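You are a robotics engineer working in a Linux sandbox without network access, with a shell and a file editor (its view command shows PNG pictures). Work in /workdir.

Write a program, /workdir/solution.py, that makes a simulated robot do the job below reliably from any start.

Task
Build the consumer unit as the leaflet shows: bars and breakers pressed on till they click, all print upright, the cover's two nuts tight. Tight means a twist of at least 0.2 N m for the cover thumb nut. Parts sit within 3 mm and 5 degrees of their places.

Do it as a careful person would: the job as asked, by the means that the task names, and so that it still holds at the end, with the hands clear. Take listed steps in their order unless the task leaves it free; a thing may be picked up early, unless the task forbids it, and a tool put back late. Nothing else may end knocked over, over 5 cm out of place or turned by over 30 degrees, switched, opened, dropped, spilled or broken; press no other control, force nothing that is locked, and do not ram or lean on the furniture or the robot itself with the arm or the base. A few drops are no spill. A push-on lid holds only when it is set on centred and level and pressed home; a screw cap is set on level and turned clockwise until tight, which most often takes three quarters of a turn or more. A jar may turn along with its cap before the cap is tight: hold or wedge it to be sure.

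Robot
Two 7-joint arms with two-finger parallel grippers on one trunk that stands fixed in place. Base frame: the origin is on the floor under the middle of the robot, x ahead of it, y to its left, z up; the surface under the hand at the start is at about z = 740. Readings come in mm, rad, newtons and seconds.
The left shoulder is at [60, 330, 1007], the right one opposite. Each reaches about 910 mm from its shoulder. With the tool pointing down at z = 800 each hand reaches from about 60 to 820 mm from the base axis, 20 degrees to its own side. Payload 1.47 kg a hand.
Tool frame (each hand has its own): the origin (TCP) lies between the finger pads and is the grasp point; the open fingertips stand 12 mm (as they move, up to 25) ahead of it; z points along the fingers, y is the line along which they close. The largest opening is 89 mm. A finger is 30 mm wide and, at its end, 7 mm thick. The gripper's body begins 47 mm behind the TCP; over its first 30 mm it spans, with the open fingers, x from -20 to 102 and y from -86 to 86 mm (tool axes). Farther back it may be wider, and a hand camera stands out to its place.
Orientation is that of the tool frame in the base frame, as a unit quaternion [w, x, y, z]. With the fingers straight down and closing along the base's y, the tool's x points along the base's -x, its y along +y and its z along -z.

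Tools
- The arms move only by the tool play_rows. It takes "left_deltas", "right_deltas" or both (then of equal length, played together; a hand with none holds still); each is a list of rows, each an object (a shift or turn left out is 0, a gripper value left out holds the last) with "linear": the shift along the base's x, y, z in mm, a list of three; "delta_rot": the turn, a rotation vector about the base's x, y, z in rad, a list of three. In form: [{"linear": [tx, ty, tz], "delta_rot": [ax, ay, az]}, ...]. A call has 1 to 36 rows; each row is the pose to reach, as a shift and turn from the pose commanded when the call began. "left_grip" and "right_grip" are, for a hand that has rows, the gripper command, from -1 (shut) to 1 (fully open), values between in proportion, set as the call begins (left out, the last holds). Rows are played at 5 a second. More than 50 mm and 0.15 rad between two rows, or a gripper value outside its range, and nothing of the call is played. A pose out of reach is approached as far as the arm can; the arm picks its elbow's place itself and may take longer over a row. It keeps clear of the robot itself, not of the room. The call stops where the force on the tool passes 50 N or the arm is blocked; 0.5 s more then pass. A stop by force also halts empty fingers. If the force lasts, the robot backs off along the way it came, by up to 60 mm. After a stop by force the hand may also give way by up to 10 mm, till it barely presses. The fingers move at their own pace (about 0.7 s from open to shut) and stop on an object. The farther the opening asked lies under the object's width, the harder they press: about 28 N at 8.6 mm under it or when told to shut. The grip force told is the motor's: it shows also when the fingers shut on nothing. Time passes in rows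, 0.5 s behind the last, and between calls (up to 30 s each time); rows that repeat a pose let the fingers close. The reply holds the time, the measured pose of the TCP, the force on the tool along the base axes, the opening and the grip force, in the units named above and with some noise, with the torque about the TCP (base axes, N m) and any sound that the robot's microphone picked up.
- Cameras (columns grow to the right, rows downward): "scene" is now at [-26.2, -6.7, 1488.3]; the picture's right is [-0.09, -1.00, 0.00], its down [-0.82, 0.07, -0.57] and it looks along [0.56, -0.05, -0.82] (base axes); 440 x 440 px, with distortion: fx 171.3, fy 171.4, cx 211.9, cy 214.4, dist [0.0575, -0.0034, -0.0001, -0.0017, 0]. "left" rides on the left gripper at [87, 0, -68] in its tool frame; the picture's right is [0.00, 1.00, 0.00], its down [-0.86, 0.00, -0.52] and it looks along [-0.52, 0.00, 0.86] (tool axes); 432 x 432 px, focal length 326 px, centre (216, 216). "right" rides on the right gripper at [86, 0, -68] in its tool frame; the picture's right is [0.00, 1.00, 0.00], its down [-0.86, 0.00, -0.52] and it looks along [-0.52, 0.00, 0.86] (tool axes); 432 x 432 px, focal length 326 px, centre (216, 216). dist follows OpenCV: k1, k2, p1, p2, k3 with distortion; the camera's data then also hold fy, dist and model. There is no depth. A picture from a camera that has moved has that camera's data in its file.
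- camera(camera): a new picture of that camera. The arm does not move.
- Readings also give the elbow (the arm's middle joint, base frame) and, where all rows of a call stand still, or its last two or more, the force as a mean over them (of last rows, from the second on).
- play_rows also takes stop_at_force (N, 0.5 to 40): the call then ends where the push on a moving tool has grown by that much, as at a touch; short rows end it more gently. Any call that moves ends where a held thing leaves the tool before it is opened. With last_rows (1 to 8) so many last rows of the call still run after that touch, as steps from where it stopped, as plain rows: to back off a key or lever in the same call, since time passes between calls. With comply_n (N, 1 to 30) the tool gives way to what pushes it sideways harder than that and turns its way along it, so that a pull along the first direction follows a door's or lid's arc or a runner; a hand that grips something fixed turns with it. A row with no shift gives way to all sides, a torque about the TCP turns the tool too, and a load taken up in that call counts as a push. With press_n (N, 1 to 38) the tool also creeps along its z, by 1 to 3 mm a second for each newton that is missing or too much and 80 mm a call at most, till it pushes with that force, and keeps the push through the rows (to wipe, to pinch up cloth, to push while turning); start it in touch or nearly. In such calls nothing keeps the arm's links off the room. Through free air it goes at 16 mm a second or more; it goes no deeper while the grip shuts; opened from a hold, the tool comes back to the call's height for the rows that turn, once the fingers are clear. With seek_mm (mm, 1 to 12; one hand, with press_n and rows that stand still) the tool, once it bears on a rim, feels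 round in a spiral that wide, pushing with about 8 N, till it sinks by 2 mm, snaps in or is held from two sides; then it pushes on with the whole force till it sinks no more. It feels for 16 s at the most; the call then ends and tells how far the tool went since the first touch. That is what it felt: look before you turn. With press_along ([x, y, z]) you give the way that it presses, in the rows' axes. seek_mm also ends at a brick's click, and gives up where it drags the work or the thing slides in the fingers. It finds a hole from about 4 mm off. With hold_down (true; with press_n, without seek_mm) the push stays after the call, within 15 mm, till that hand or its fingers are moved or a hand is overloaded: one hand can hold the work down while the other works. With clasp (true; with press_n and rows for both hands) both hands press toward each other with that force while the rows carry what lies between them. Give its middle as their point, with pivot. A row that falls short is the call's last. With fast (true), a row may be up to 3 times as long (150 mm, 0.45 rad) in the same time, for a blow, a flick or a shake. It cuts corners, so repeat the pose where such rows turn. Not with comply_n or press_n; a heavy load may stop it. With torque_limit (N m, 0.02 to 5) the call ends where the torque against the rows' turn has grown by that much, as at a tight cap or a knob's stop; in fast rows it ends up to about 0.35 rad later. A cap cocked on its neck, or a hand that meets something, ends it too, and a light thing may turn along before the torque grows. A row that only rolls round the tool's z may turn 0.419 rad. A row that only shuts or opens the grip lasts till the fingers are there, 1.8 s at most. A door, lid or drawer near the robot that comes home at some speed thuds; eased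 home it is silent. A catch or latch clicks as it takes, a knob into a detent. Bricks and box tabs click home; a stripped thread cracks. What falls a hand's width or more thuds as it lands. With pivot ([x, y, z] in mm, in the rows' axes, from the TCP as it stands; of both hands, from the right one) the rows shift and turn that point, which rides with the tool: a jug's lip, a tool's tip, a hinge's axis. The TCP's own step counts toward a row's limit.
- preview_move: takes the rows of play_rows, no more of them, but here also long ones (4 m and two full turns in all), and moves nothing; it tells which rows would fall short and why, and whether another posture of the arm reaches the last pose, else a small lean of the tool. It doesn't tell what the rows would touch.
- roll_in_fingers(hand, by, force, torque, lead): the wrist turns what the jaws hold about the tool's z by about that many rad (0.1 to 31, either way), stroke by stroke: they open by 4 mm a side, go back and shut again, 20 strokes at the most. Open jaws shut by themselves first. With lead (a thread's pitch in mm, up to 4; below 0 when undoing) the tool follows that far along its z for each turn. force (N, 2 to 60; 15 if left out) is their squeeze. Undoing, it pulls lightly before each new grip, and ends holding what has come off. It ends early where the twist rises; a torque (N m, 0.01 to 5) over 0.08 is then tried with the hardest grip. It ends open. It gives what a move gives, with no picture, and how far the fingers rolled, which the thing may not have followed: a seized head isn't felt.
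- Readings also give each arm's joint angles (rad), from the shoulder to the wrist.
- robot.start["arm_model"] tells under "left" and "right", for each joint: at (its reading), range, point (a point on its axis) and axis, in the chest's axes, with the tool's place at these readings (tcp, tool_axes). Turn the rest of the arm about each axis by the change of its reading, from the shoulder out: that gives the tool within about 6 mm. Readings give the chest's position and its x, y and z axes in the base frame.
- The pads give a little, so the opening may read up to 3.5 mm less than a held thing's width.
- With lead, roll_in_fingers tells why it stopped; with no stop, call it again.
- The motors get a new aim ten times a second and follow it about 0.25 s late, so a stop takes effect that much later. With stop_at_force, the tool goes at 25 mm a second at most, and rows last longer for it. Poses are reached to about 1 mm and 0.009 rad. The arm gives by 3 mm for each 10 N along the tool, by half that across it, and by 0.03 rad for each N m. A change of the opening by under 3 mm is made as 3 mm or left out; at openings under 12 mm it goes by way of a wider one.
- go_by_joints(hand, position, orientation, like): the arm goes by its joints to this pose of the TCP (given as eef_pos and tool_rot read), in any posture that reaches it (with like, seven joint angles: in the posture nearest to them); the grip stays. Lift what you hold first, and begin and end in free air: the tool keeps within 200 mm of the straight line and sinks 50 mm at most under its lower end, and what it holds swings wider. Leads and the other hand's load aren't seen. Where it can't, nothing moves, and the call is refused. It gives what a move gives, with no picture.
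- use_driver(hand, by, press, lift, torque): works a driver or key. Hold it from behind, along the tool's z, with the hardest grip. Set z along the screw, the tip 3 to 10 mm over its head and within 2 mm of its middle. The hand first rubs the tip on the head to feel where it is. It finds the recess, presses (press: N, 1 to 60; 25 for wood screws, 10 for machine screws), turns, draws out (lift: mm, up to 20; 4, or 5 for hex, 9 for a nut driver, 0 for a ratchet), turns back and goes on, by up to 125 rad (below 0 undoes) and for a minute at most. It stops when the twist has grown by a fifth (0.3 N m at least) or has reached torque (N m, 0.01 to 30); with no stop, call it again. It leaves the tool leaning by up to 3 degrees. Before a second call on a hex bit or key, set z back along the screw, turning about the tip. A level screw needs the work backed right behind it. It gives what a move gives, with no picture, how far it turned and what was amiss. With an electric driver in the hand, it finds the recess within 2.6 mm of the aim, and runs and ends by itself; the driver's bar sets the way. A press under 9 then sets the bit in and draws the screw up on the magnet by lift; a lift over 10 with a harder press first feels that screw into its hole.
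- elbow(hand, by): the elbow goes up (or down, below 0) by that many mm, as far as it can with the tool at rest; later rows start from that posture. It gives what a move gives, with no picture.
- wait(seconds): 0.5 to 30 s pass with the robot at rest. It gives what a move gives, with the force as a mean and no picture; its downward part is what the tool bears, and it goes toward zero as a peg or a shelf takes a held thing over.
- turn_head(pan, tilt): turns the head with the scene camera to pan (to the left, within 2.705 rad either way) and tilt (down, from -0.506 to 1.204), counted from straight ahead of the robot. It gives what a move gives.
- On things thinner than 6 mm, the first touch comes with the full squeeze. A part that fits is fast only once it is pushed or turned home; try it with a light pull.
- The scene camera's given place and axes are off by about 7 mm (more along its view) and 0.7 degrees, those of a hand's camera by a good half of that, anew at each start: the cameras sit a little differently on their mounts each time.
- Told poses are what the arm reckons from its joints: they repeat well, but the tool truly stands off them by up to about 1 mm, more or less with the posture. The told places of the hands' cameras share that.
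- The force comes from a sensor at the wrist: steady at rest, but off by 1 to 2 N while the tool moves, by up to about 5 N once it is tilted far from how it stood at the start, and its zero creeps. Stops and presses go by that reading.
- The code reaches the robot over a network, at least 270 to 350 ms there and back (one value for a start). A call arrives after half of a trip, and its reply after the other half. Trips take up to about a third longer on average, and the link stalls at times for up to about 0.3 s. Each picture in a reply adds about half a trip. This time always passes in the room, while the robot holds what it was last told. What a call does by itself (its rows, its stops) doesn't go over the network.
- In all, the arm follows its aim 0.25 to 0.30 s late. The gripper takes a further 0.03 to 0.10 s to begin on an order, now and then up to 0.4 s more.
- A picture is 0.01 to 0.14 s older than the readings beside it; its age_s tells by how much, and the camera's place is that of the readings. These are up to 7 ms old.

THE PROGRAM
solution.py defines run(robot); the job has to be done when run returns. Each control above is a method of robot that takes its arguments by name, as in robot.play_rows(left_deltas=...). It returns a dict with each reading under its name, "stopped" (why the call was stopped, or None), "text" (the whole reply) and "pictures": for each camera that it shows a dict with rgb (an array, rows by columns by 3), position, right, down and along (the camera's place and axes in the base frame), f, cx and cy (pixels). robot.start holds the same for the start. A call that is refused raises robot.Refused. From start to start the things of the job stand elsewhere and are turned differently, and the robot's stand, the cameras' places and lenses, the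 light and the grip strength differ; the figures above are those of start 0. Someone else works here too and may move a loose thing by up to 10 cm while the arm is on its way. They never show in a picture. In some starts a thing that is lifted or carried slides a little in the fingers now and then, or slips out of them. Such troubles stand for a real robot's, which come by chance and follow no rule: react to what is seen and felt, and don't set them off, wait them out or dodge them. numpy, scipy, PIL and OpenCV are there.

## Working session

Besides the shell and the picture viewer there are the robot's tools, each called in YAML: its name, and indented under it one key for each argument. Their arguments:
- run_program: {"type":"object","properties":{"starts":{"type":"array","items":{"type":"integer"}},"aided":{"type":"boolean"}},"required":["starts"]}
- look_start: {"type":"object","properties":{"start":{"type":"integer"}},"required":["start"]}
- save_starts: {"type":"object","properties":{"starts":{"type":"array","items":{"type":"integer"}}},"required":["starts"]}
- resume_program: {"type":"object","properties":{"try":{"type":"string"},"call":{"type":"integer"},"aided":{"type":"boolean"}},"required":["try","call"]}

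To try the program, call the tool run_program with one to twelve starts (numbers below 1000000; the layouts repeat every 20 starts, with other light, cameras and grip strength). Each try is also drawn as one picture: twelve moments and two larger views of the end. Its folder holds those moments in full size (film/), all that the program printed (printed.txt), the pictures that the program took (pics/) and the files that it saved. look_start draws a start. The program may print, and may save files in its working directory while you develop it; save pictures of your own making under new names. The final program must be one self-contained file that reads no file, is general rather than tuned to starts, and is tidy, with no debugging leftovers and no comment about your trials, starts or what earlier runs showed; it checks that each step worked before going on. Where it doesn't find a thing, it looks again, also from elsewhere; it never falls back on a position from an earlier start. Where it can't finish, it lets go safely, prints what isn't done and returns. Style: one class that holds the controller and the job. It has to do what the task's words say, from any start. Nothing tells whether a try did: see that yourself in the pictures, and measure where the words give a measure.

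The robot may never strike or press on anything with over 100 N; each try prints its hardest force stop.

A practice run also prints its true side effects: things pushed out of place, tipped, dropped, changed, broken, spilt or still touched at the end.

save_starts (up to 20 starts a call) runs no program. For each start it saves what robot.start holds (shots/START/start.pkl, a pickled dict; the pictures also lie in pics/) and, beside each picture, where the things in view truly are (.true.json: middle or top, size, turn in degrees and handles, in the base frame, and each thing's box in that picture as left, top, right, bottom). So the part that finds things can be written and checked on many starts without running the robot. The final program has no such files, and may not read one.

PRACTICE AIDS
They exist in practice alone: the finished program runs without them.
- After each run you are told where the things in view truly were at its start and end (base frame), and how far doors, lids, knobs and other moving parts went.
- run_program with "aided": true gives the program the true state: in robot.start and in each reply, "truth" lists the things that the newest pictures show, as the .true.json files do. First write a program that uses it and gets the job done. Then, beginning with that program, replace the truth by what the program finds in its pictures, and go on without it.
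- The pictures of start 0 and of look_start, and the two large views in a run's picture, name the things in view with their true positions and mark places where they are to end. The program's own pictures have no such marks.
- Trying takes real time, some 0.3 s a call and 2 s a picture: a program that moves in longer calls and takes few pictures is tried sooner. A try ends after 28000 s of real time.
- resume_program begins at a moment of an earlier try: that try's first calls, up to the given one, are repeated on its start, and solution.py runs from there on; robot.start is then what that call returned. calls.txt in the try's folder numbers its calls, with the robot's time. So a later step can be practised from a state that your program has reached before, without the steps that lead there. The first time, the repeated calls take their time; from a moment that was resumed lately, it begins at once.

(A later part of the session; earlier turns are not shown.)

```bash
cd /workdir && for s in 165 171; do echo == $s; grep -n "TROUBLE\|tumbled\|plan \|press_n=4" runs/032_start$s/log.txt | head -40 | cut -c1-250; done
```

```text
== 165
47:    plan left w 12.000 lean 0.000 tip [ 0.  0. 10.] cpu 1.123
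63:TROUBLE CHAOS drop busbar u 0.69 at [ -7. -92. 105.]
66:TROUBLE advance it slipped out of the fingers
82:    tumbled busbar cpu 24.184 [524.9  -70.26 748.71  67.78 -60.34 -67.47]
84:    plan NONE
93:  #90 t213 r play 27x [-15.   -1.1  -0. ] [0. 0. 0.] press_n=4 press_along=[ 0  0 -1] stop_at_force=12 -> [499.3, -72.5, 780.5] F [0.59, -0.71, 3.77] T [-0.05, -0.07, -0.01] w 0.000  
117:TROUBLE advance it does not stand in its place
134:    tumbled busbar cpu 26.058 [524.02 -69.78 749.01  72.67 -64.95 -64.43]
136:    plan NONE
145:  #124 t313 r play 36x [  2.6 -34.9  -0. ] [0. 0. 0.] press_n=4 press_along=[ 0  0 -1] stop_at_force=12 -> [514.7, -106.5, 780.7] F [-1.71, 2.57, 5.89] T [-0.07, -0.05, -0.01] w 0.000  stopped in row 33 (right hand): the force on the tool changed
163:    tumbled busbar cpu 27.485 [526.64 -73.08 749.73  75.01 -67.78 -63.58]
165:    plan NONE
175:  #144 t390 l play 36x [-49.3  42.4  -0. ] [0. 0. 0.] press_n=4 press_along=[ 0  0 -1] stop_at_force=12 -> [487.9, -43.2, 779.6] F [-1.5, 1.1, 4.0] T [0.07, -0.06, 0.01] w 0.000  stopped in row 24 (left hand): the force on the tool changed by as 
193:    tumbled busbar cpu 25.405 [522.22 -69.65 750.41 -68.68 -74.34  72.21]
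195:    plan NONE
205:  #164 t456 l play 27x [ 9.8 11.4 -0. ] [0. 0. 0.] press_n=4 press_along=[ 0  0 -1] stop_at_force=12 -> [511.7, -70.3, 779.4] F [0.4, -0.4, 0.3] T [0.08, 0.04, 0.01] w 0.000  stopped in row 5 (left hand): the force on the tool changed by as much 
223:    tumbled busbar cpu 23.248 [522.81 -69.71 750.76  73.23 -67.3  -64.46]
225:    plan NONE
235:  #184 t526 l play 27x [  1.1 -15.   -0. ] [0. 0. 0.] press_n=4 press_along=[ 0  0 -1] stop_at_force=12 -> [512.5, -84.4, 779.8] F [-0.4, -0.2, 1.2] T [0.05, 0.02, 0.01] w 0.000  stopped in row 23 (left hand): the force on the tool changed by as 
253:    tumbled busbar cpu 24.083 [522.88 -70.58 750.53 -68.58 -74.48  71.61]
255:    plan NONE
265:  #204 t594 l play 36x [-2.6 34.9 -0. ] [0. 0. 0.] press_n=4 press_along=[ 0  0 -1] stop_at_force=12 -> [510.8, -52.0, 779.6] F [0.1, 0.4, 0.4] T [-0.01, 0.0, 0.01] w 0.000  stopped in row 19 (left hand): the force on the tool changed by as much 
284:    tumbled busbar cpu 23.429 [523.2  -69.95 749.47  70.66 -64.51 -66.37]
286:    plan NONE
296:  #224 t663 l play 27x [-11.4   9.8  -0. ] [0. 0. 0.] press_n=4 press_along=[ 0  0 -1] stop_at_force=12 -> [500.5, -62.1, 779.7] F [1.01, -1.43, 3.9] T [0.16, -0.03, -0.02] w 0.000  
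314:    tumbled busbar cpu 21.083 [521.56 -69.92 750.17 -68.03 -73.32  71.9 ]
316:    plan NONE
326:  #244 t726 l play 36x [-22.8 -26.5  -0. ] [0. 0. 0.] press_n=4 press_along=[ 0  0 -1] stop_at_force=12 -> [505.8, -75.6, 779.5] F [-0.7, -0.4, 1.1] T [0.07, -0.02, 0.02] w 0.000  stopped in row 8 (left hand): the force on the tool changed by as 
344:    tumbled busbar cpu 24.674 [521.61 -70.95 750.5  -68.69 -74.14  71.32]
346:    plan NONE
356:  #264 t797 l play 36x [-26.5  22.8  -0. ] [0. 0. 0.] press_n=4 press_along=[ 0  0 -1] stop_at_force=12 -> [484.4, -49.1, 767.5] F [-0.74, 0.27, 2.39] T [0.15, -0.01, 0.02] w 0.000  
375:    tumbled busbar cpu 23.744 [527.58 -69.7  751.1   74.77 -70.04 -63.87]
377:    plan NONE
387:  #284 t862 l play 36x [-42.4 -49.3  -0. ] [0. 0. 0.] press_n=4 press_along=[ 0  0 -1] stop_at_force=12 -> [519.1, -77.9, 779.6] F [-0.1, 0.0, 0.0] T [0.04, -0.05, 0.01] w 0.000  stopped in row 7 (left hand): the force on the tool changed by as m
405:    tumbled busbar cpu 21.654 [527.22 -70.68 751.79  74.5  -69.91 -64.08]
407:    plan NONE
417:  #304 t926 l play 36x [  2.6 -34.9  -0. ] [0. 0. 0.] press_n=4 press_along=[ 0  0 -1] stop_at_force=12 -> [517.1, -83.2, 779.6] F [0.0, -0.3, 1.3] T [0.05, 0.02, 0.0] w 0.000  stopped in row 12 (left hand): the force on the tool changed by as mu
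435:    tumbled busbar cpu 22.978 [527.08 -71.02 751.72  73.05 -68.9  -65.14]
437:    plan NONE
447:  #324 t994 l play 27x [  1.1 -15.   -0. ] [0. 0. 0.] press_n=4 press_along=[ 0  0 -1] stop_at_force=12 -> [516.7, -81.6, 779.7] F [-0.6, -0.2, 1.2] T [0.06, -0.01, 0.01] w 0.000  stopped in row 16 (left hand): the force on the tool changed by as
== 171
62:    plan left w 12.000 lean 0.000 tip [ 0.  0. 10.] cpu 1.156
80:TROUBLE CHAOS drop busbar u 0.89 at [ -4. -68. 102.]
83:TROUBLE advance it slipped out of the fingers
105:    tumbled busbar cpu 27.251 [ 481.76 -180.1   746.59   71.94  -54.01  -58.85]
107:    plan NONE
118:  #103 t231 l play 27x [-4.2 14.4  0. ] [0. 0. 0.] press_n=4 press_along=[ 0  0 -1] stop_at_force=12 -> [478.5, -176.0, 779.6] F [0.2, 0.1, 0.6] T [0.04, 0.05, -0.01] w 0.000  stopped in row 7 (left hand): the force on the tool changed by as much
138:    tumbled busbar cpu 24.863 [ 481.95 -179.81  746.32  -58.42  -77.63   83.66]
140:    plan NONE
151:  #125 t302 l play 36x [  9.8 -33.6   0. ] [0. 0. 0.] press_n=4 press_along=[ 0  0 -1] stop_at_force=12 -> [481.7, -189.4, 779.6] F [-0.2, -0.3, 1.5] T [0.03, 0.05, 0.01] w 0.000  stopped in row 12 (left hand): the force on the tool changed by as
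170:    tumbled busbar cpu 26.954 [ 482.94 -182.73  747.7   -59.01  -78.24   83.1 ]
172:    plan NONE
183:  #147 t373 l play 36x [ 30.7 -16.9   0. ] [0. 0. 0.] press_n=4 press_along=[ 0  0 -1] stop_at_force=12 -> [482.1, -186.8, 779.6] F [0.1, 0.4, 0.3] T [0.01, 0.04, -0.01] w 0.000  stopped in row 3 (left hand): the force on the tool changed by as m
202:    tumbled busbar cpu 24.187 [ 483.37 -184.3   747.25  -57.76  -75.29   85.5 ]
204:    plan NONE
215:  #169 t442 l play 36x [-9.7 33.6  0. ] [0. 0. 0.] press_n=4 press_along=[ 0  0 -1] stop_at_force=12 -> [479.9, -179.9, 779.7] F [0.0, 0.6, 0.5] T [-0.01, 0.03, -0.01] w 0.000  stopped in row 5 (left hand): the force on the tool changed by as muc
234:    tumbled busbar cpu 25.836 [ 483.15 -184.3   746.95  -54.98  -72.41   86.84]
236:    plan NONE
247:  #191 t517 l play 27x [  4.2 -14.4   0. ] [0. 0. 0.] press_n=4 press_along=[ 0  0 -1] stop_at_force=12 -> [483.8, -197.2, 779.4] F [-0.1, 2.31, 5.21] T [-0.06, 0.05, 0.0] w 0.000  stopped in row 24 (left hand): the force on the tool changed by a
266:    tumbled busbar cpu 24.818 [ 484.85 -187.84  747.56  -55.13  -72.35   86.86]
268:    plan NONE
279:  #213 t591 l play 27x [14.4  4.2  0. ] [0. 0. 0.] press_n=4 press_along=[ 0  0 -1] stop_at_force=12 -> [496.7, -181.9, 779.4] F [-2.18, 1.25, 3.9] T [-0.04, 0.06, -0.01] w 0.000  
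299:    tumbled busbar cpu 23.328 [ 488.33 -187.27  749.53   70.47  -53.88  -59.22]
301:    plan NONE
312:  #235 t661 l play 36x [17.  30.6  0. ] [0. 0. 0.] press_n=4 press_along=[ 0  0 -1] stop_at_force=12 -> [481.6, -183.7, 779.4] F [-1.1, 2.1, 7.0] T [0.3, -0.02, 0.01] w 0.000  stopped in row 10 (left hand): the force on the tool changed by as muc
331:    tumbled busbar cpu 20.415 [ 487.73 -186.73  748.91   68.69  -52.54  -59.88]
333:    plan NONE
344:  #257 t728 l play 36x [ 30.6 -16.9   0. ] [0. 0. 0.] press_n=4 press_along=[ 0  0 -1] stop_at_force=12 -> [485.0, -194.9, 779.5] F [0.2, 0.3, 0.8] T [-0.03, 0.01, -0.01] w 0.000  stopped in row 10 (left hand): the force on the tool changed by as
363:    tumbled busbar cpu 24.058 [ 488.25 -188.76  748.75  -55.8   -74.05   85.25]
365:    plan NONE
376:  #279 t797 l play 36x [16.9 30.6  0. ] [0. 0. 0.] press_n=4 press_along=[ 0  0 -1] stop_at_force=12 -> [483.1, -180.8, 779.2] F [-0.6, 1.2, 2.5] T [0.01, 0.06, -0.02] w 0.000  stopped in row 12 (left hand): the force on the tool changed by as mu
395:    tumbled busbar cpu 22.883 [ 488.04 -187.43  748.88  -56.07  -74.34   85.04]
397:    plan NONE
408:  #301 t866 l play 27x [14.4  4.2  0. ] [0. 0. 0.] press_n=4 press_along=[ 0  0 -1] stop_at_force=12 -> [478.9, -190.0, 779.3] F [0.5, 0.1, -1.0] T [-0.01, 0.06, -0.01] w 0.000  stopped in row 7 (left hand): the force on the tool changed by as mu
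427:    tumbled busbar cpu 21.447 [ 487.91 -187.16  747.65  -55.25  -72.66   86.24]
429:    plan NONE
440:  #323 t931 l play 27x [  4.2 -14.4   0. ] [0. 0. 0.] press_n=4 press_along=[ 0  0 -1] stop_at_force=12 -> [478.9, -193.3, 779.6] F [-0.1, 0.6, 0.7] T [-0.01, 0.05, -0.01] w 0.000  stopped in row 6 (left hand): the force on the tool changed by as
460:    tumbled busbar cpu 21.819 [ 488.23 -187.99  748.87   68.06  -51.72  -60.68]
462:    plan NONE
473:  #345 t999 l play 27x [14.4  4.2  0. ] [0. 0. 0.] press_n=4 press_along=[ 0  0 -1] stop_at_force=12 -> [482.9, -189.7, 779.5] F [0.0, 0.9, 0.7] T [-0.03, 0.0, 0.0] w 0.000  stopped in row 11 (left hand): the force on the tool changed by as much 
492:    tumbled busbar cpu 25.432 [ 488.04 -187.85  748.96  -57.54  -75.46   85.4 ]
```

```bash
cd /workdir && sed -n '1530,1700p' runs/032_start170/log.txt | cut -c1-210 | grep -v "go_b\|shot"
```

```text
    measure second nut 4 score 0.048 share 1.000 moved [-5.93  0.58  2.27 -1.07 16.17 -2.23]
    measure second nut 4 score 0.045 share 1.000 moved [  1.18   0.73   8.89   1.53 -20.95  -0.03]
    measure base 1 score 0.739 share 1.000 moved [ 0.84 -0.14  0.04 -0.   -0.   -0.08]
    measure leaflet 1 score 0.133 share 0.182 moved [-0.03  4.86  0.    0.   -0.    0.19]
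detect cpu 0.060 [1282, 1285, 1289] missing [] {'second nut': [487.0, 69.0, 740.0]}
== pick @1289 second nut []
    plan right w 26.400 lean 0.000 tip [0. 0. 7.] cpu 3.764
  #1290 t2532 r play 1x [0. 0. 0.] [0. 0. 0.] right_grip=-0.05 -> [424.3, 71.7, 953.9] F [0.1, 4.47, 3.35] T [-0.15, 0.26, -0.27] w 42.400  stops so far: 1, the hardest at 50 N
    measure base 1 score 0.809 share 0.065 moved [-0.49 -0.36 -0.    0.   -0.    0.21]
  #1294 t2536 r play 1x [ 0.7 -0.7 -7.4] [ 0.002 -0.001 -0.004]  -> [487.4, 68.6, 840.8] F [-1.4, -0.6, 1.0] T [0.1, -0.19, -0.01] w 42.400  stops so far: 1, the hardest at 50 N
  #1295 t2540 r play 14x [ -0.2   0.2 -68.4] [ 0.002 -0.001  0.005] stop_at_force=7 -> [487.3, 69.1, 772.4] F [-1.5, -0.6, 0.9] T [0.09, -0.22, -0.02] w 42.400  stops so far: 1, the hardest at 50 N
  #1296 t2542 r play 1x [0. 0. 0.] [0. 0. 0.] right_grip=-1.0 -> [487.3, 69.0, 772.4] F [-1.49, -0.69, 1.06] T [0.1, -0.23, -0.02] w 25.700  stops so far: 1, the hardest at 50 N
    gripped off [-0.82  0.   -0.01  0.    0.08  0.  ] traced 40
  #1299 t2548 r play 19x [ 0.  0. 92.] [0. 0. 0.] stop_at_force=9 -> [487.0, 69.2, 864.8] F [-1.6, -0.5, 0.4] T [0.08, -0.23, -0.03] w 25.700  stops so far: 1, the hardest at 50 N
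    track second nut edges 0.852
== pass_on @1301 right ['second nut']
 -- seat right
    track second nut edges 0.809
    measure base 1 score 0.589 share 0.455 moved [-0.71 -0.16  0.04 -0.    0.   -0.09]
  #1305 t2556 r play 7x [  0.2   0.9 -34. ] [-0.001  0.    -0.002] stop_at_force=7 -> [442.1, -22.0, 846.4] F [-1.2, -0.7, 0.6] T [0.11, -0.17, -0.01] w 25.700  stops so far: 1, the hardest at 50 N
    track second nut edges 0.856 SLID [-0.22  0.22 -0.28  0.05  0.05 -0.  ]
    measure base 1 score 0.527 share 0.360 moved [-0.13  0.05 -0.02  0.   -0.    0.72]
  #1308 t2560 r play 2x [-1.1 -0.5  0. ] [-0.002 -0.     0.008]  -> [441.0, -22.9, 846.6] F [-1.3, -0.6, 0.6] T [0.11, -0.18, -0.02] w 25.700  stops so far: 1, the hardest at 50 N
  #1309 t2561 r play 2x [-0.2  0.2  0. ] [-0.002 -0.     0.008]  -> [441.0, -22.8, 846.3] F [-1.2, -0.4, 0.7] T [0.07, -0.17, -0.01] w 25.700  stops so far: 1, the hardest at 50 N
  #1310 t2562 r play 2x [-0.2  0.2  0.3] [ 0.006 -0.003  0.   ]  -> [441.0, -22.8, 847.0] F [-1.3, -0.5, 0.7] T [0.07, -0.18, -0.02] w 25.700  stops so far: 1, the hardest at 50 N
  #1311 t2564 r play 2x [-0.2  0.2 -0.3] [-0.002 -0.     0.   ]  -> [440.2, -21.7, 846.7] F [-1.2, -0.3, 0.7] T [0.04, -0.17, -0.01] w 25.700  stops so far: 1, the hardest at 50 N
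  #1312 t2565 r play 2x [ 0.4 -0.7 -0. ] [-0.002 -0.     0.   ]  -> [441.3, -23.4, 846.0] F [-1.4, -0.4, 0.6] T [0.07, -0.2, -0.02] w 25.700  stops so far: 1, the hardest at 50 N
  #1313 t2567 r play 5x [ -0.6   0.8 -12.3] [-0.003 -0.     0.   ] stop_at_force=4 -> [441.1, -22.3, 834.4] F [1.2, -0.8, 1.9] T [0.04, -0.26, -0.02] w 25.700  stops so far: 1, the hardest at 50 N
  #1314 t2569 r play 6x [0. 0. 0.] [0. 0. 0.] press_n=4 press_along=[ 0  0 -1] comply_n=1.5 -> [441.2, -22.1, 831.0] F [-0.09, -0.63, 1.16] T [0.07, -0.21, -0.01] w 25.700  stops so far: 1, the hardest at 50 N
  #1315 t2571 r play 6x [0. 0. 0.] [0. 0. 0.] press_n=1 press_along=[ 0  0 -1] comply_n=1.5 -> [441.2, -22.1, 831.0] F [-1.31, -0.37, 0.65] T [0.07, -0.2, -0.02] w 25.700  stops so far: 1, the hardest at 50 N
TROUBLE advance it is the other way round
  #1316 t2573 r play 3x [ 0.   0.  33.8] [0. 0. 0.]  -> [441.0, -22.3, 865.6] F [-1.3, -0.6, 0.4] T [0.1, -0.17, -0.02] w 25.700  stops so far: 1, the hardest at 50 N
== pass_on @1316 right ['second nut']
 -- put_down right
  #1318 t2581 r play 26x [  -0.    -0.  -102.4] [0. 0. 0.] stop_at_force=3 -> [391.7, 118.6, 772.2] F [-1.5, -0.6, 1.5] T [0.08, -0.22, -0.02] w 25.700  stops so far: 1, the hardest at 50 N | stopped in row 26 
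  #1319 t2583 r play 1x [0. 0. 0.] [0. 0. 0.] right_grip=-0.23 -> [390.6, 119.8, 772.4] F [-1.55, -0.45, 1.06] T [0.09, -0.23, -0.01] w 34.800  stops so far: 1, the hardest at 50 N
  #1320 t2585 r play 4x [ 0.9 -1.7 92.7] [0. 0. 0.]  -> [391.9, 117.4, 864.3] F [-1.6, -0.5, 0.9] T [0.09, -0.22, -0.02] w 34.800  stops so far: 1, the hardest at 50 N
== search @1320 []
 -- look_for second nut
  #1321 t2586 l play 1x [0. 0. 0.] [0. 0. 0.] left_grip=1.0 -> [360.2, 469.7, 1040.1] F [0.28, 0.57, 0.9] T [-0.09, 0.05, 0.01] w 88.800  stops so far: 1, the hardest at 50 N
    measure second nut 4 score 0.047 share 1.000 moved [-0.33  0.72  3.12  4.92  0.05 -1.13]
    measure second nut 4 score 0.047 share 1.000 moved [  2.04  -1.02   5.4   -0.37 -18.51  -0.15]
    measure base 1 score 0.663 share 0.603 moved [ 0.33 -0.11  0.02 -0.    0.   -0.61]
detect cpu 0.048 [1325, 1328, 1331] missing [] {'second nut': [391.0, 118.0, 756.0]}
== pick @1331 second nut []
    plan left w 26.400 lean 60.000 tip [-5.    0.    2.09] cpu 0.810
  #1332 t2613 l play 1x [0. 0. 0.] [0. 0. 0.] left_grip=-0.05 -> [474.2, 203.1, 949.7] F [0.49, 0.72, 0.49] T [0.01, -0.02, 0.02] w 42.100  stops so far: 1, the hardest at 50 N
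    measure second nut 1 score 0.675 share 1.000 moved [-2.33 -0.54  2.55 -2.38  9.5  -1.15]
TROUBLE advance it has to be taken in another way
  #1336 t2618 l play 4x [ 0.   0.  52.4] [0. 0. 0.]  -> [473.8, 109.0, 857.3] F [0.6, 0.5, 0.7] T [-0.03, -0.05, 0.08] w 42.100  stops so far: 1, the hardest at 50 N
== look_over @1336 []
 -- survey
  #1337 t2620 l play 1x [0. 0. 0.] [0. 0. 0.] left_grip=1.0 -> [473.8, 109.1, 857.0] F [0.55, 0.58, 0.93] T [-0.01, -0.06, 0.04] w 88.800  stops so far: 1, the hardest at 50 N
  #1350 t2642 r play 1x [0. 0. 0.] [0. 0. 0.] right_grip=1.0 -> [359.8, -470.3, 1040.1] F [-1.45, -0.76, 0.95] T [0.12, -0.21, -0.02] w 88.800  stops so far: 1, the hardest at 50 N
    measure base 1 score 0.764 share 1.000 moved [-0.37 -0.03 -0.05 -0.    0.    0.04]
    measure second nut 1 score 0.748 share 1.000 moved [-0.1  -0.24 -0.57  1.41  0.94 -0.57]
== pick @1362 second nut []
    plan left w 26.400 lean 19.639 tip [-8.66  0.    5.75] cpu 0.553
  #1363 t2663 l play 1x [0. 0. 0.] [0. 0. 0.] left_grip=-0.05 -> [376.9, 509.6, 1064.4] F [0.43, 1.05, 0.44] T [-0.12, 0.08, -0.04] w 42.900  stops so far: 1, the hardest at 50 N
    measure second nut 1 score 0.712 share 1.000 moved [ 0.48  0.85 -0.92  1.17 -2.34 -0.16]
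  #1367 t2669 l play 1x [-0.1 -2.2 -7.5] [0.023 0.04  0.008]  -> [416.0, 116.8, 835.0] F [0.2, 0.5, 0.3] T [-0.06, -0.01, 0.05] w 42.900  stops so far: 1, the hardest at 50 N
  #1368 t2672 l play 14x [-24.9   1.8 -63.4] [-0.003 -0.001 -0.002] stop_at_force=7 -> [391.8, 119.0, 771.2] F [0.3, 0.7, 1.1] T [-0.09, -0.03, 0.06] w 42.900  stops so far: 1, the hardest at 50 N
  #1369 t2674 l play 1x [0. 0. 0.] [0. 0. 0.] left_grip=-1.0 -> [390.8, 119.0, 771.4] F [0.57, 0.67, 1.19] T [-0.06, 0.04, 0.05] w 25.700  stops so far: 1, the hardest at 50 N
    gripped off [ 1.05  0.   -2.41  0.   -0.7   0.  ] traced 25
  #1372 t2680 l play 19x [ 0.  0. 92.] [0. 0. 0.] stop_at_force=9 -> [391.4, 119.0, 863.3] F [0.1, 1.2, 0.1] T [-0.16, -0.03, 0.08] w 25.700  stops so far: 1, the hardest at 50 N
    track second nut edges 0.872
== pass_on @1374 left ['second nut']
 -- put_down left
  #1376 t2694 l play 26x [  -0.    -0.  -101.6] [0. 0. 0.] stop_at_force=3 -> [495.6, 76.0, 765.3] F [0.8, 1.2, 1.2] T [0.04, -0.01, 0.04] w 25.700  stops so far: 1, the hardest at 50 N | stopped in row 25 (lef
  #1377 t2695 l play 1x [0. 0. 0.] [0. 0. 0.] left_grip=-0.23 -> [495.6, 76.0, 765.3] F [0.74, 1.05, 0.96] T [0.02, -0.04, 0.06] w 34.800  stops so far: 1, the hardest at 50 N
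  #1378 t2697 l play 4x [ 0.1 -0.2 91.7] [0. 0. 0.]  -> [496.1, 75.9, 857.1] F [0.6, 1.3, 1.1] T [0.04, -0.08, 0.09] w 34.800  stops so far: 1, the hardest at 50 N
== search @1378 []
 -- look_for second nut
  #1379 t2698 l play 1x [0. 0. 0.] [0. 0. 0.] left_grip=1.0 -> [496.0, 75.9, 857.0] F [0.77, 1.15, 1.03] T [0.01, -0.04, 0.08] w 88.800  stops so far: 1, the hardest at 50 N
    measure second nut 4 score 0.033 share 1.000 moved [-0.87  0.05  6.41  2.22  2.67  0.91]
    measure second nut 4 score 0.038 share 1.000 moved [ -1.15  -0.39   7.93   0.51 -17.27   0.69]
    measure base 1 score 0.686 share 0.883 moved [ 0.57  0.16  0.02 -0.   -0.    0.02]
    measure leaflet 1 score 0.168 share 0.255 moved [-3.2   3.74  0.   -0.    0.    0.11]
detect cpu 0.061 [1382, 1385, 1389] missing ['second nut'] {}
    tumbled second nut cpu 6.968 [489.1   63.52 752.04  31.61 -87.23  44.74]
== pick @1389 second nut []
    plan right w 26.400 lean 30.792 tip [ 0.    0.   10.75] cpu 0.531
  #1390 t2728 r play 1x [0. 0. 0.] [0. 0. 0.] right_grip=-0.29 -> [376.6, -390.3, 1064.7] F [-1.09, 0.29, 1.37] T [-0.04, -0.04, -0.04] w 31.300  stops so far: 1, the hardest at 50 N
    measure base 1 score 0.736 share 0.077 moved [ 0.29 -0.64  0.    0.   -0.   -0.3 ]
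    measure second nut 1 score 0.742 share 1.000 moved [-1.68  0.36 -1.31 -1.24 -2.68  1.34]
TROUBLE advance it has to be taken in another way
  #1394 t2734 r play 2x [ 0.   0.  24.4] [0. 0. 0.]  -> [439.0, 26.2, 863.6] F [-2.1, -0.8, 0.7] T [0.1, -0.19, -0.1] w 31.300  stops so far: 1, the hardest at 50 N
== pick @1394 second nut []
    plan right w 26.400 lean 15.945 tip [ 0.   0.  14.5] cpu 0.459
  #1395 t2736 r play 1x [0. 0. 0.] [0. 0. 0.] right_grip=-0.05 -> [439.2, 26.5, 864.1] F [-1.93, -0.73, 0.62] T [0.08, -0.16, -0.08] w 42.400  stops so far: 1, the hardest at 50 N
    measure base 1 score 0.619 share 0.307 moved [ 2.96 -1.72  0.02 -0.    0.   -0.58]
    measure second nut 1 score 0.708 share 1.000 moved [ 0.45  0.27  0.65 -0.73 -0.96 -0.87]
  #1400 t2745 r play 1x [-1.  -4.2 -7.3] [ 0.026 -0.001 -0.014]  -> [482.0, 77.2, 840.7] F [-1.3, 0.5, 1.8] T [0.0, -0.17, 0.04] w 42.400  stops so far: 1, the hardest at 50 N
  #1401 t2749 r play 14x [ -2.1 -17.1 -66.1] [-0.002  0.001  0.005] stop_at_force=7 -> [479.4, 60.0, 773.9] F [-1.3, 0.6, 1.5] T [-0.03, -0.18, 0.05] w 42.400  stops so far: 1, the hardest at 50 N
  #1402 t2750 r play 1x [0. 0. 0.] [0. 0. 0.] right_grip=-1.0 -> [479.7, 60.1, 774.5] F [-1.2, 0.54, 1.61] T [-0.04, -0.18, 0.04] w 26.500  stops so far: 1, the hardest at 50 N
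    gripped off [ 0.15 -0.   -0.35  0.    0.8   0.  ] traced 21
  #1405 t2757 r play 19x [ 0.  0. 92.] [0. 0. 0.] stop_at_force=9 -> [479.3, 60.2, 866.2] F [-1.0, 0.8, 0.9] T [-0.05, -0.13, 0.03] w 26.500  stops so far: 1, the hardest at 50 N
    track second nut edges 0.909
== pass_on @1407 right ['second nut']
 -- put_down right
  #1409 t2766 r play 26x [  -0.    -0.  -102.2] [0. 0. 0.] stop_at_force=3 -> [390.4, 120.2, 775.7] F [-1.1, 0.4, 1.2] T [0.02, -0.23, 0.03] w 26.500  stops so far: 1, the hardest at 50 N | stopped in row 26 (r
  #1410 t2768 r play 1x [0. 0. 0.] [0. 0. 0.] right_grip=-0.23 -> [390.4, 120.2, 775.7] F [-1.22, 0.18, 1.28] T [0.02, -0.22, 0.03] w 34.300  stops so far: 1, the hardest at 50 N
  #1411 t2769 r play 4x [-0.6 -0.5 93. ] [-0.006  0.004  0.001]  -> [389.7, 119.2, 868.0] F [-0.8, 0.2, 0.9] T [0.01, -0.14, 0.02] w 34.300  stops so far: 1, the hardest at 50 N
== search @1411 []
 -- look_for second nut
  #1412 t2770 l play 1x [0. 0. 0.] [0. 0. 0.] left_grip=1.0 -> [359.8, 469.8, 1039.9] F [0.58, 0.45, 1.05] T [-0.03, 0.06, 0.02] w 88.800  stops so far: 1, the hardest at 50 N
    measure second nut 4 score 0.108 share 1.000 moved [  1.35   1.11   1.29   0.52 -11.95  -0.4 ]
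    measure second nut 4 score 0.074 share 1.000 moved [ 0.65  3.07 -0.    6.68  7.76 -1.08]
    measure base 1 score 0.725 share 0.470 moved [-2.94  2.62 -0.02  0.   -0.    0.72]
    measure leaflet 1 score 0.000 share 0.000 moved [-0.07  6.32  0.    0.   -0.    0.55]
detect cpu 0.053 [1416, 1419, 1422] missing ['second nut'] {}
```

```bash
cd /workdir && sed -n '1700,2000p' runs/032_start170/log.txt | cut -c1-200 | grep -v "go_b\|shot\|score 0.[6-9].*moved \[ *-\?0\.[0-9]* *-\?0\.\|measure base\|measure leaflet"; sed -n 145p runs/032_start165/log.txt
```

```text
detect cpu 0.053 [1416, 1419, 1422] missing ['second nut'] {}
    tumbled second nut cpu 7.345 [392.16 125.3  753.11  51.99 -84.28  15.68]
== pick @1422 second nut []
    plan right w 26.400 lean 38.609 tip [ 0.    0.   10.75] cpu 0.587
  #1423 t2797 r play 1x [0. 0. 0.] [0. 0. 0.] right_grip=-0.05 -> [360.2, -470.4, 1039.7] F [-1.55, -0.69, 1.05] T [0.12, -0.21, -0.01] w 42.400  stops so far: 1, the hardest at 50 N
    measure second nut 1 score 0.505 share 1.000 moved [-0.72  1.18 -0.51  1.42 -1.66  1.95]
  #1428 t2804 r play 1x [-0.5  4.3 -9. ] [ 0.002 -0.055  0.005]  -> [335.8, 81.5, 822.1] F [-2.1, -0.4, 0.5] T [0.05, -0.16, -0.14] w 42.400  stops so far: 1, the hardest at 50 N
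  #1429 t2807 r play 14x [ 35.   27.6 -51.7] [-0.005  0.002  0.007] stop_at_force=7 -> [370.7, 108.9, 770.0] F [-2.1, -0.4, 0.7] T [0.02, -0.14, -0.14] w 42.400  stops so far: 1, the hardest at 50 N
  #1430 t2809 r play 1x [0. 0. 0.] [0. 0. 0.] right_grip=-1.0 -> [371.0, 108.9, 770.4] F [-2.16, -0.42, 0.72] T [0.04, -0.14, -0.15] w 26.700  stops so far: 1, the hardest at 50 N
    gripped off [ 0.87 -0.   -1.76 -0.    2.5   0.  ] traced 17
  #1433 t2815 r play 19x [ 0.  0. 92.] [0. 0. 0.] stop_at_force=9 -> [371.1, 109.3, 862.6] F [-2.3, -0.8, 0.2] T [0.06, -0.15, -0.13] w 26.700  stops so far: 1, the hardest at 50 N
    track second nut edges 0.991
== pass_on @1435 right ['second nut']
 -- seat right
    track second nut edges 0.819
  #1441 t2830 r play 2x [-0.1 -1.9  0.5] [-0.002 -0.003 -0.007]  -> [432.3, -5.6, 871.7] F [0.3, 6.4, 3.3] T [0.0, 0.35, -0.47] w 26.700  stops so far: 1, the hardest at 50 N
  #1442 t2833 r play 7x [  0.1  -0.9 -34.3] [-0.     0.006 -0.001] stop_at_force=7 -> [432.5, -6.3, 839.3] F [-0.9, 5.6, 7.6] T [-0.08, 0.33, -0.46] w 26.700  stops so far: 1, the hardest at 50 N
    track second nut edges 0.804 SLID [ 0.12  0.05  0.05 -0.34  0.82 -0.  ]
  #1445 t2836 r play 2x [-0.1 -0.7 -1.7] [0.015 0.006 0.005]  -> [432.5, -6.5, 839.5] F [0.9, 6.5, 9.1] T [-0.11, 0.27, -0.45] w 26.700  stops so far: 1, the hardest at 50 N
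  #1446 t2837 r play 2x [-0.1 -0.4 -1.9] [ 0.005  0.004 -0.003]  -> [433.4, -7.7, 838.9] F [-1.0, 4.4, 14.0] T [-0.19, 0.27, -0.45] w 26.700  stops so far: 1, the hardest at 50 N
  #1447 t2839 r play 2x [-0.8  0.6 -1.1] [0.001 0.    0.003]  -> [433.5, -7.8, 838.7] F [0.0, 4.2, 15.7] T [-0.24, 0.24, -0.44] w 26.700  stops so far: 1, the hardest at 50 N
  #1448 t2840 r play 2x [-0.9  0.7 -0.9] [0.002 0.002 0.004]  -> [433.5, -7.9, 838.5] F [0.3, 2.4, 17.9] T [-0.29, 0.22, -0.43] w 26.700  stops so far: 1, the hardest at 50 N
  #1449 t2841 r play 2x [-0.9  0.8 -0.7] [0.001 0.006 0.001]  -> [433.4, -7.6, 838.4] F [2.2, 3.0, 17.5] T [-0.3, 0.17, -0.42] w 26.700  stops so far: 1, the hardest at 50 N
  #1450 t2843 r play 5x [ -1.    0.7 -13.8] [ 0.002  0.002 -0.001] stop_at_force=4 -> [434.2, -7.9, 837.0] F [0.2, 6.5, 3.0] T [-0.05, 0.31, -0.45] w 26.700  stops so far: 1, the hardest at 50 N | sto
  #1451 t2845 r play 6x [0. 0. 0.] [0. 0. 0.] press_n=4 press_along=[ 0  0 -1] comply_n=1.5 -> [434.1, -7.7, 836.8] F [0.27, 6.46, 3.07] T [-0.02, 0.33, -0.45] w 26.700  stops so far: 1, the hardest a
 -- wiggle right
  #1452 t2853 r play 36x [-0. -0.  0.] [ 0.  0. -0.] press_n=4 press_along=[ 0  0 -1] pivot=[  9.76 -17.39 -23.63] -> [434.2, -7.2, 835.7] F [0.4, 6.0, 3.7] T [-0.03, 0.31, -0.43] w 26.700  stops so f
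  #1453 t2855 r play 6x [0. 0. 0.] [0. 0. 0.] press_n=4 press_along=[ 0  0 -1] comply_n=1.5 -> [434.1, -7.2, 835.7] F [0.21, 6.33, 3.49] T [-0.02, 0.31, -0.42] w 26.700  stops so far: 1, the hardest a
 -- wiggle right
  #1454 t2863 r play 36x [-0. -0.  0.] [ 0.  0. -0.] press_n=4 press_along=[ 0  0 -1] pivot=[  9.63 -17.39 -23.68] -> [433.8, -7.5, 836.5] F [0.2, 6.2, 3.2] T [0.01, 0.34, -0.43] w 26.700  stops so fa
  #1455 t2865 r play 6x [0. 0. 0.] [0. 0. 0.] press_n=4 press_along=[ 0  0 -1] comply_n=1.5 -> [434.1, -7.6, 836.0] F [0.3, 6.23, 3.08] T [-0.01, 0.33, -0.44] w 26.700  stops so far: 1, the hardest at
 -- wiggle right
  #1456 t2873 r play 36x [-0. -0.  0.] [ 0.  0. -0.] press_n=4 press_along=[ 0  0 -1] pivot=[  9.76 -17.39 -23.63] -> [433.9, -7.5, 835.8] F [0.4, 6.4, 3.2] T [-0.02, 0.35, -0.46] w 26.700  stops so f
  #1457 t2875 r play 6x [0. 0. 0.] [0. 0. 0.] press_n=4 press_along=[ 0  0 -1] comply_n=1.5 -> [433.9, -7.6, 835.7] F [0.34, 6.43, 3.26] T [-0.02, 0.34, -0.45] w 26.700  stops so far: 1, the hardest a
  #1458 t2878 r play 6x [0. 0. 0.] [0. 0. 0.] press_n=1 press_along=[ 0  0 -1] comply_n=1.5 -> [434.0, -7.8, 838.6] F [0.31, 6.23, 3.19] T [-0.02, 0.34, -0.45] w 26.700  stops so far: 1, the hardest a
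TROUBLE advance it does not go down to its place
  #1459 t2879 r play 4x [ 0.   0.  59.1] [0. 0. 0.]  -> [433.8, -8.3, 898.3] F [0.5, 6.4, 3.2] T [-0.02, 0.36, -0.48] w 26.700  stops so far: 1, the hardest at 50 N
== pass_on @1459 right ['second nut']
 -- seat right
    track second nut edges 0.835 SLID [  3.1    1.28   2.3    4.6  -11.1   -0.  ]
TROUBLE advance it has slid too far in the fingers
  #1463 t2884 r play 2x [ 0.   0.  25.7] [0. 0. 0.]  -> [432.1, -6.5, 897.0] F [0.2, 6.1, 3.0] T [-0.02, 0.32, -0.42] w 26.700  stops so far: 1, the hardest at 50 N
== pass_on @1463 right ['second nut']
 -- put_down right
  #1467 t2895 r play 26x [  -0.    -0.  -103.7] [0. 0. 0.] stop_at_force=3 -> [472.0, 50.4, 775.4] F [-1.9, -0.9, 1.2] T [0.1, -0.17, -0.06] w 26.700  stops so far: 1, the hardest at 50 N | stopped in
  #1468 t2896 r play 1x [0. 0. 0.] [0. 0. 0.] right_grip=-0.23 -> [471.9, 50.4, 775.3] F [-1.82, -0.85, 0.83] T [0.11, -0.17, -0.06] w 34.800  stops so far: 1, the hardest at 50 N
  #1469 t2898 r play 4x [-0.2  0.7 92.6] [-0.004 -0.004 -0.003]  -> [471.9, 50.6, 867.7] F [-1.7, -1.0, 0.5] T [0.13, -0.16, -0.05] w 34.800  stops so far: 1, the hardest at 50 N
== search @1469 []
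 -- look_for second nut
  #1470 t2899 l play 1x [0. 0. 0.] [0. 0. 0.] left_grip=1.0 -> [359.4, 470.0, 1039.5] F [0.49, 0.94, 1.18] T [-0.13, 0.08, 0.01] w 88.800  stops so far: 1, the hardest at 50 N
    measure second nut 4 score 0.071 share 1.000 moved [ 2.51  3.24  3.3   2.79 -1.76 -1.13]
    measure second nut 4 score 0.063 share 1.000 moved [ 3.98 -4.22 -2.65 -2.26 -1.74 -1.89]
detect cpu 0.062 [1474, 1477, 1481] missing ['second nut'] {}
    tumbled second nut cpu 8.045 [485.27  66.56 752.06  60.16 -78.54  78.19]
== look_over @1481 []
 -- survey
  #1482 t2933 l play 1x [0. 0. 0.] [0. 0. 0.] left_grip=1.0 -> [563.2, 151.6, 949.6] F [0.71, 0.71, 1.02] T [0.03, -0.06, 0.04] w 88.800  stops so far: 1, the hardest at 50 N
  #1495 t2955 r play 1x [0. 0. 0.] [0. 0. 0.] right_grip=1.0 -> [359.6, -469.6, 1040.0] F [-1.27, -0.47, 0.89] T [0.08, -0.19, -0.01] w 88.300  stops so far: 1, the hardest at 50 N
== pick @1507 second nut []
    plan right w 26.400 lean 15.032 tip [ 0.   0.  14.5] cpu 0.618
  #1508 t2974 r play 1x [0. 0. 0.] [0. 0. 0.] right_grip=-0.05 -> [360.8, -500.0, 1057.5] F [-1.06, 0.97, 1.53] T [-0.12, 0.03, -0.1] w 42.900  stops so far: 1, the hardest at 50 N
  #1512 t2981 r play 2x [ -1.3  10.6 -10.5] [-0.14  -0.02  -0.012]  -> [472.3, 88.1, 840.5] F [-0.4, 1.7, 2.2] T [-0.11, 0.02, -0.01] w 42.900  stops so far: 1, the hardest at 50 N
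  #1513 t2985 r play 14x [  8.8 -26.3 -62.5] [-0.001  0.002 -0.002] stop_at_force=7 -> [481.2, 61.1, 777.2] F [-0.3, 1.7, 2.0] T [-0.13, 0.03, -0.01] w 42.900  stops so far: 1, the hardest at 50 N
  #1514 t2986 r play 2x [-0.1  0.6  0.7] [0.    0.001 0.001]  -> [481.2, 61.5, 777.6] F [-0.4, 1.7, 2.1] T [-0.12, 0.03, -0.01] w 42.900  stops so far: 1, the hardest at 50 N
  #1515 t2988 r play 1x [0. 0. 0.] [0. 0. 0.] right_grip=-1.0 -> [481.5, 62.3, 779.4] F [-0.08, 1.87, 3.5] T [-0.12, -0.02, 0.0] w 25.900  stops so far: 1, the hardest at 50 N
    gripped off [-0.28 -0.    2.25  0.   -0.26  0.  ] traced 27
  #1518 t2994 r play 19x [ 0.  0. 92.] [0. 0. 0.] stop_at_force=9 -> [481.3, 61.7, 870.4] F [-0.4, 1.8, 1.7] T [-0.14, 0.02, -0.01] w 25.900  stops so far: 1, the hardest at 50 N
    track second nut edges 0.714
== pass_on @1520 right ['second nut']
 -- put_down right
  #1522 t3005 r play 26x [  -0.    -0.  -101.2] [0. 0. 0.] stop_at_force=3 -> [390.5, 120.5, 780.3] F [-0.9, 0.1, 0.7] T [0.02, -0.15, 0.02] w 25.900  stops so far: 1, the hardest at 50 N | stopped in
  #1523 t3006 r play 1x [0. 0. 0.] [0. 0. 0.] right_grip=-0.23 -> [390.4, 120.6, 780.5] F [-1.03, 0.03, 1.0] T [0.04, -0.16, 0.02] w 34.800  stops so far: 1, the hardest at 50 N
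  #1524 t3007 r play 3x [ 0.5 -0.5 89.6] [-0.    -0.    -0.004]  -> [390.7, 119.4, 869.9] F [-1.0, 0.1, 1.0] T [0.03, -0.16, 0.01] w 34.800  stops so far: 1, the hardest at 50 N
== search @1524 []
 -- look_for second nut
  #1525 t3008 l play 1x [0. 0. 0.] [0. 0. 0.] left_grip=1.0 -> [360.9, 399.9, 1057.5] F [0.62, 0.7, 1.13] T [-0.08, 0.11, -0.04] w 88.800  stops so far: 1, the hardest at 50 N
    measure second nut 4 score 0.092 share 1.000 moved [-2.88  2.56  0.13  1.59  9.45  0.52]
    measure second nut 4 score 0.084 share 1.000 moved [ 0.27  3.14 -0.65  6.97  4.95 -0.44]
detect cpu 0.057 [1529, 1532, 1535] missing ['second nut'] {}
    tumbled second nut cpu 7.072 [393.94 126.63 750.95  86.18 -33.06 -47.  ]
== pick @1535 second nut []
    plan right w 26.400 lean 59.295 tip [0.   8.66 2.  ] cpu 0.604
  #1536 t3035 r play 1x [0. 0. 0.] [0. 0. 0.] right_grip=-0.05 -> [359.7, -470.0, 1039.6] F [-1.1, -0.69, 0.96] T [0.1, -0.14, -0.02] w 42.900  stops so far: 1, the hardest at 50 N
    measure second nut 1 score 0.725 share 1.000 moved [-1.26  0.14 -1.82  1.8   4.06 -0.52]
  #1541 t3043 r play 1x [ 8.2  1.3 -7.7] [ 0.035 -0.027  0.066]  -> [338.7, 65.1, 803.5] F [-2.8, 0.4, 0.5] T [-0.01, -0.09, -0.41] w 42.900  stops so far: 1, the hardest at 50 N
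  #1542 t3047 r play 14x [ 40.2  44.3 -31.6] [ 0.002  0.001 -0.001] stop_at_force=7 -> [379.1, 108.9, 771.5] F [-2.4, -0.2, 0.0] T [0.05, -0.11, -0.31] w 42.900  stops so far: 1, the hardest at 50 N
  #1543 t3048 r play 1x [0. 0. 0.] [0. 0. 0.] right_grip=-1.0 -> [378.8, 108.9, 771.8] F [-2.44, -0.22, 0.22] T [0.05, -0.11, -0.31] w 26.500  stops so far: 1, the hardest at 50 N
    gripped off [ 1.11  0.   -1.52  0.    0.48  0.  ] traced 33
  #1546 t3055 r play 19x [ 0.  0. 92.] [0. 0. 0.] stop_at_force=9 -> [378.9, 109.5, 864.2] F [-2.5, -0.1, -0.7] T [0.05, -0.14, -0.33] w 26.500  stops so far: 1, the hardest at 50 N
    track second nut edges 0.954
== pass_on @1548 right ['second nut']
 -- seat right
TROUBLE advance it slipped out of the fingers
== search @1550 []
 -- look_for second nut
  #1551 t3063 l play 1x [0. 0. 0.] [0. 0. 0.] left_grip=1.0 -> [359.8, 470.0, 1039.9] F [0.32, 1.06, 0.9] T [-0.13, 0.02, 0.01] w 88.800  stops so far: 1, the hardest at 50 N
    measure second nut 4 score 0.054 share 1.000 moved [ 2.15 -2.11  0.19 -0.76  2.71  0.29]
    measure second nut 4 score 0.069 share 1.000 moved [ 0.39 -0.62  2.09  0.49 -0.49  0.64]
detect cpu 0.039 [1556, 1559, 1562] missing [] {'second nut': [386.0, 231.0, 756.0]}
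== pick @1562 second nut []
    plan left w 26.400 lean 60.000 tip [ 0.   -5.    2.09] cpu 0.778
  #1563 t3087 l play 1x [0. 0. 0.] [0. 0. 0.] left_grip=-0.05 -> [161.1, 144.3, 949.8] F [0.36, 1.09, 0.81] T [-0.08, 0.13, -0.1] w 42.100  stops so far: 1, the hardest at 50 N
TROUBLE advance it has to be taken in another way
  #1567 t3094 l play 4x [ 0.   0.  52.3] [0. 0. 0.]  -> [373.9, 149.0, 856.9] F [0.4, 0.6, 0.8] T [-0.16, 0.05, 0.04] w 42.100  stops so far: 1, the hardest at 50 N
== pick @1567 second nut []
    plan left w 26.400 lean 56.188 tip [0.   5.   2.09] cpu 0.764
  #1568 t3095 l play 1x [0. 0. 0.] [0. 0. 0.] left_grip=-0.05 -> [374.0, 149.1, 856.8] F [0.32, 0.58, 0.96] T [-0.15, 0.02, 0.02] w 42.100  stops so far: 1, the hardest at 50 N
    measure second nut 1 score 0.739 share 1.000 moved [-0.62  1.92  4.22  0.42 -1.18  0.23]
TROUBLE advance it has to be taken in another way
  #1574 t3106 l play 4x [ 0.   0.  48.4] [0. 0. 0.]  -> [395.9, 309.0, 858.6] F [0.4, 1.2, 0.7] T [0.01, 0.0, -0.01] w 42.100  stops so far: 1, the hardest at 50 N
== look_over @1574 []
 -- survey
  #1575 t3107 l play 1x [0. 0. 0.] [0. 0. 0.] left_grip=1.0 -> [396.2, 309.2, 858.4] F [0.66, 1.41, 0.7] T [-0.04, -0.01, 0.01] w 88.800  stops so far: 1, the hardest at 50 N
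  #1589 t3128 r play 1x [0. 0. 0.] [0. 0. 0.] right_grip=1.0 -> [360.7, -469.7, 1040.0] F [-1.18, -0.77, 0.96] T [0.11, -0.16, -0.02] w 88.800  stops so far: 1, the hardest at 50 N
    measure second nut 1 score 0.807 share 1.000 moved [-0.34 -2.55 -2.69  4.33  0.06 -0.86]
== pick @1601 second nut []
    plan left w 26.400 lean 21.438 tip [0.   8.66 5.75] cpu 0.587
  #1602 t3150 l play 1x [0. 0. 0.] [0. 0. 0.] left_grip=-0.05 -> [371.9, 459.8, 1050.5] F [-0.18, 0.76, 0.95] T [-0.07, 0.09, -0.07] w 42.900  stops so far: 1, the hardest at 50 N
    measure second nut 1 score 0.577 share 1.000 moved [ 0.01 -0.66 -1.05 -0.53  4.12 -0.42]
  #1606 t3156 l play 1x [-5.8 -0.6 -6.8] [-0.022 -0.068 -0.006]  -> [383.0, 260.2, 835.7] F [0.4, 0.7, 1.1] T [-0.02, 0.04, -0.01] w 42.900  stops so far: 1, the hardest at 50 N
  #1607 t3160 l play 14x [  1.4 -26.4 -63.1] [ 0.002 -0.007  0.006] stop_at_force=7 -> [384.5, 233.0, 772.3] F [0.6, 0.8, 0.9] T [-0.06, 0.08, -0.02] w 42.900  stops so far: 1, the hardest at 50 N
  #1608 t3161 l play 1x [0. 0. 0.] [0. 0. 0.] left_grip=-1.0 -> [384.5, 233.2, 772.5] F [0.5, 0.83, 1.02] T [-0.05, 0.07, -0.01] w 25.700  stops so far: 1, the hardest at 50 N
    gripped off [ 1.78  0.   -2.57  0.   -2.62  0.  ] traced 13
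  #1611 t3167 l play 19x [ 0.  0. 92.] [0. 0. 0.] stop_at_force=9 -> [384.8, 233.5, 857.7] F [0.3, 0.7, 0.3] T [-0.06, 0.03, -0.01] w 0.000  stops so far: 1, the hardest at 50 N | stopped in row 18 (l
TROUBLE advance it slipped out of the fingers
== search @1611 []
 -- look_for second nut
  #1612 t3169 l play 1x [0. 0. 0.] [0. 0. 0.] left_grip=1.0 -> [385.0, 233.6, 857.9] F [0.23, 0.98, 0.72] T [-0.1, 0.05, -0.01] w 88.800  stops so far: 1, the hardest at 50 N
    measure second nut 4 score 0.218 share 0.317 moved [  0.6    2.77   5.99   0.93 -16.71  -1.43]
    measure second nut 4 score 0.117 share 0.367 moved [  0.15  -0.29   8.93   0.85 -16.29  -0.06]
detect cpu 0.046 [1615, 1618, 1621] missing [] {'second nut': [418.0, 202.0, 756.0]}
== pick @1621 second nut []
    plan left w 26.400 lean 60.000 tip [-5.    0.    2.09] cpu 0.779
  #1622 t3191 l play 1x [0. 0. 0.] [0. 0. 0.] left_grip=-0.05 -> [300.5, 150.1, 949.2] F [0.2, 0.64, 1.07] T [-0.15, 0.08, -0.04] w 42.400  stops so far: 1, the hardest at 50 N
    measure second nut 1 score 0.605 share 1.000 moved [-2.55  0.84  3.31  0.91  8.21  1.89]
TROUBLE advance it has to be taken in another way
  #1626 t3201 l play 4x [ 0.   0.  52.3] [0. 0. 0.]  -> [500.6, 194.2, 857.2] F [0.4, 0.6, 1.2] T [-0.06, -0.12, 0.11] w 42.400  stops so far: 1, the hardest at 50 N
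== pick @1626 second nut []
    plan right w 26.400 lean 8.259 tip [10.   -0.   10.75] cpu 0.581
  #1627 t3203 r play 1x [0. 0. 0.] [0. 0. 0.] right_grip=-0.05 -> [372.6, -440.4, 1050.6] F [-0.95, 2.11, 1.81] T [-0.21, 0.18, -0.28] w 42.400  stops so far: 1, the hardest at 50 N
    measure second nut 1 score 0.631 share 1.000 moved [-2.16 -0.79 -2.63 -2.09 17.81 -2.28]
TROUBLE advance it has to be taken in another way
  #1633 t3217 r play 1x [ 0.  0. 14.] [0. 0. 0.]  -> [411.6, 200.3, 857.3] F [-1.3, -0.4, 1.0] T [0.06, -0.14, -0.01] w 42.400  stops so far: 1, the hardest at 50 N
== look_over @1633 []
 -- survey
  #1634 t3218 l play 1x [0. 0. 0.] [0. 0. 0.] left_grip=1.0 -> [360.2, 469.8, 1039.8] F [0.38, 0.52, 1.26] T [-0.05, 0.07, 0.02] w 88.800  stops so far: 1, the hardest at 50 N
  #1649 t3244 r play 1x [0. 0. 0.] [0. 0. 0.] right_grip=1.0 -> [359.9, -470.3, 1040.0] F [-1.32, -0.56, 0.65] T [0.09, -0.19, -0.02] w 88.300  stops so far: 1, the hardest at 50 N
    measure second nut 1 score 0.674 share 1.000 moved [ 2.73 -0.58  1.03  0.15 -6.12  0.41]
== pick @1661 second nut []
    plan left w 26.400 lean 40.136 tip [-5.    0.    2.09] cpu 0.524
  #1662 t3262 l play 1x [0. 0. 0.] [0. 0. 0.] left_grip=-0.05 -> [316.1, 329.9, 1055.9] F [-0.2, 0.5, 1.11] T [-0.06, 0.04, -0.04] w 42.400  stops so far: 1, the hardest at 50 N
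    measure second nut 1 score 0.554 share 1.000 moved [  1.99   0.15  -0.2    1.19 -12.46  -0.33]
TROUBLE advance it has to be taken in another way
  #1666 t3269 l play 3x [ 0.   0.  31.3] [0. 0. 0.]  -> [477.4, 198.0, 860.7] F [0.1, 0.9, 1.3] T [-0.11, -0.11, 0.1] w 42.400  stops so far: 1, the hardest at 50 N
== withdraw @1666 []
END sim 3274 real 3949 cpu 238 calls 1668
  #124 t313 r play 36x [  2.6 -34.9  -0. ] [0. 0. 0.] press_n=4 press_along=[ 0  0 -1] stop_at_force=12 -> [514.7, -106.5, 780.7] F [-1.71, 2.57, 5.89] T [-0.07, -0.05, -0.01] w 0.000  stopped in row 33 (right hand): the force on the tool changed by as much as was asked; the commanded pose now lies on the row's line, as far along as the tool got
```

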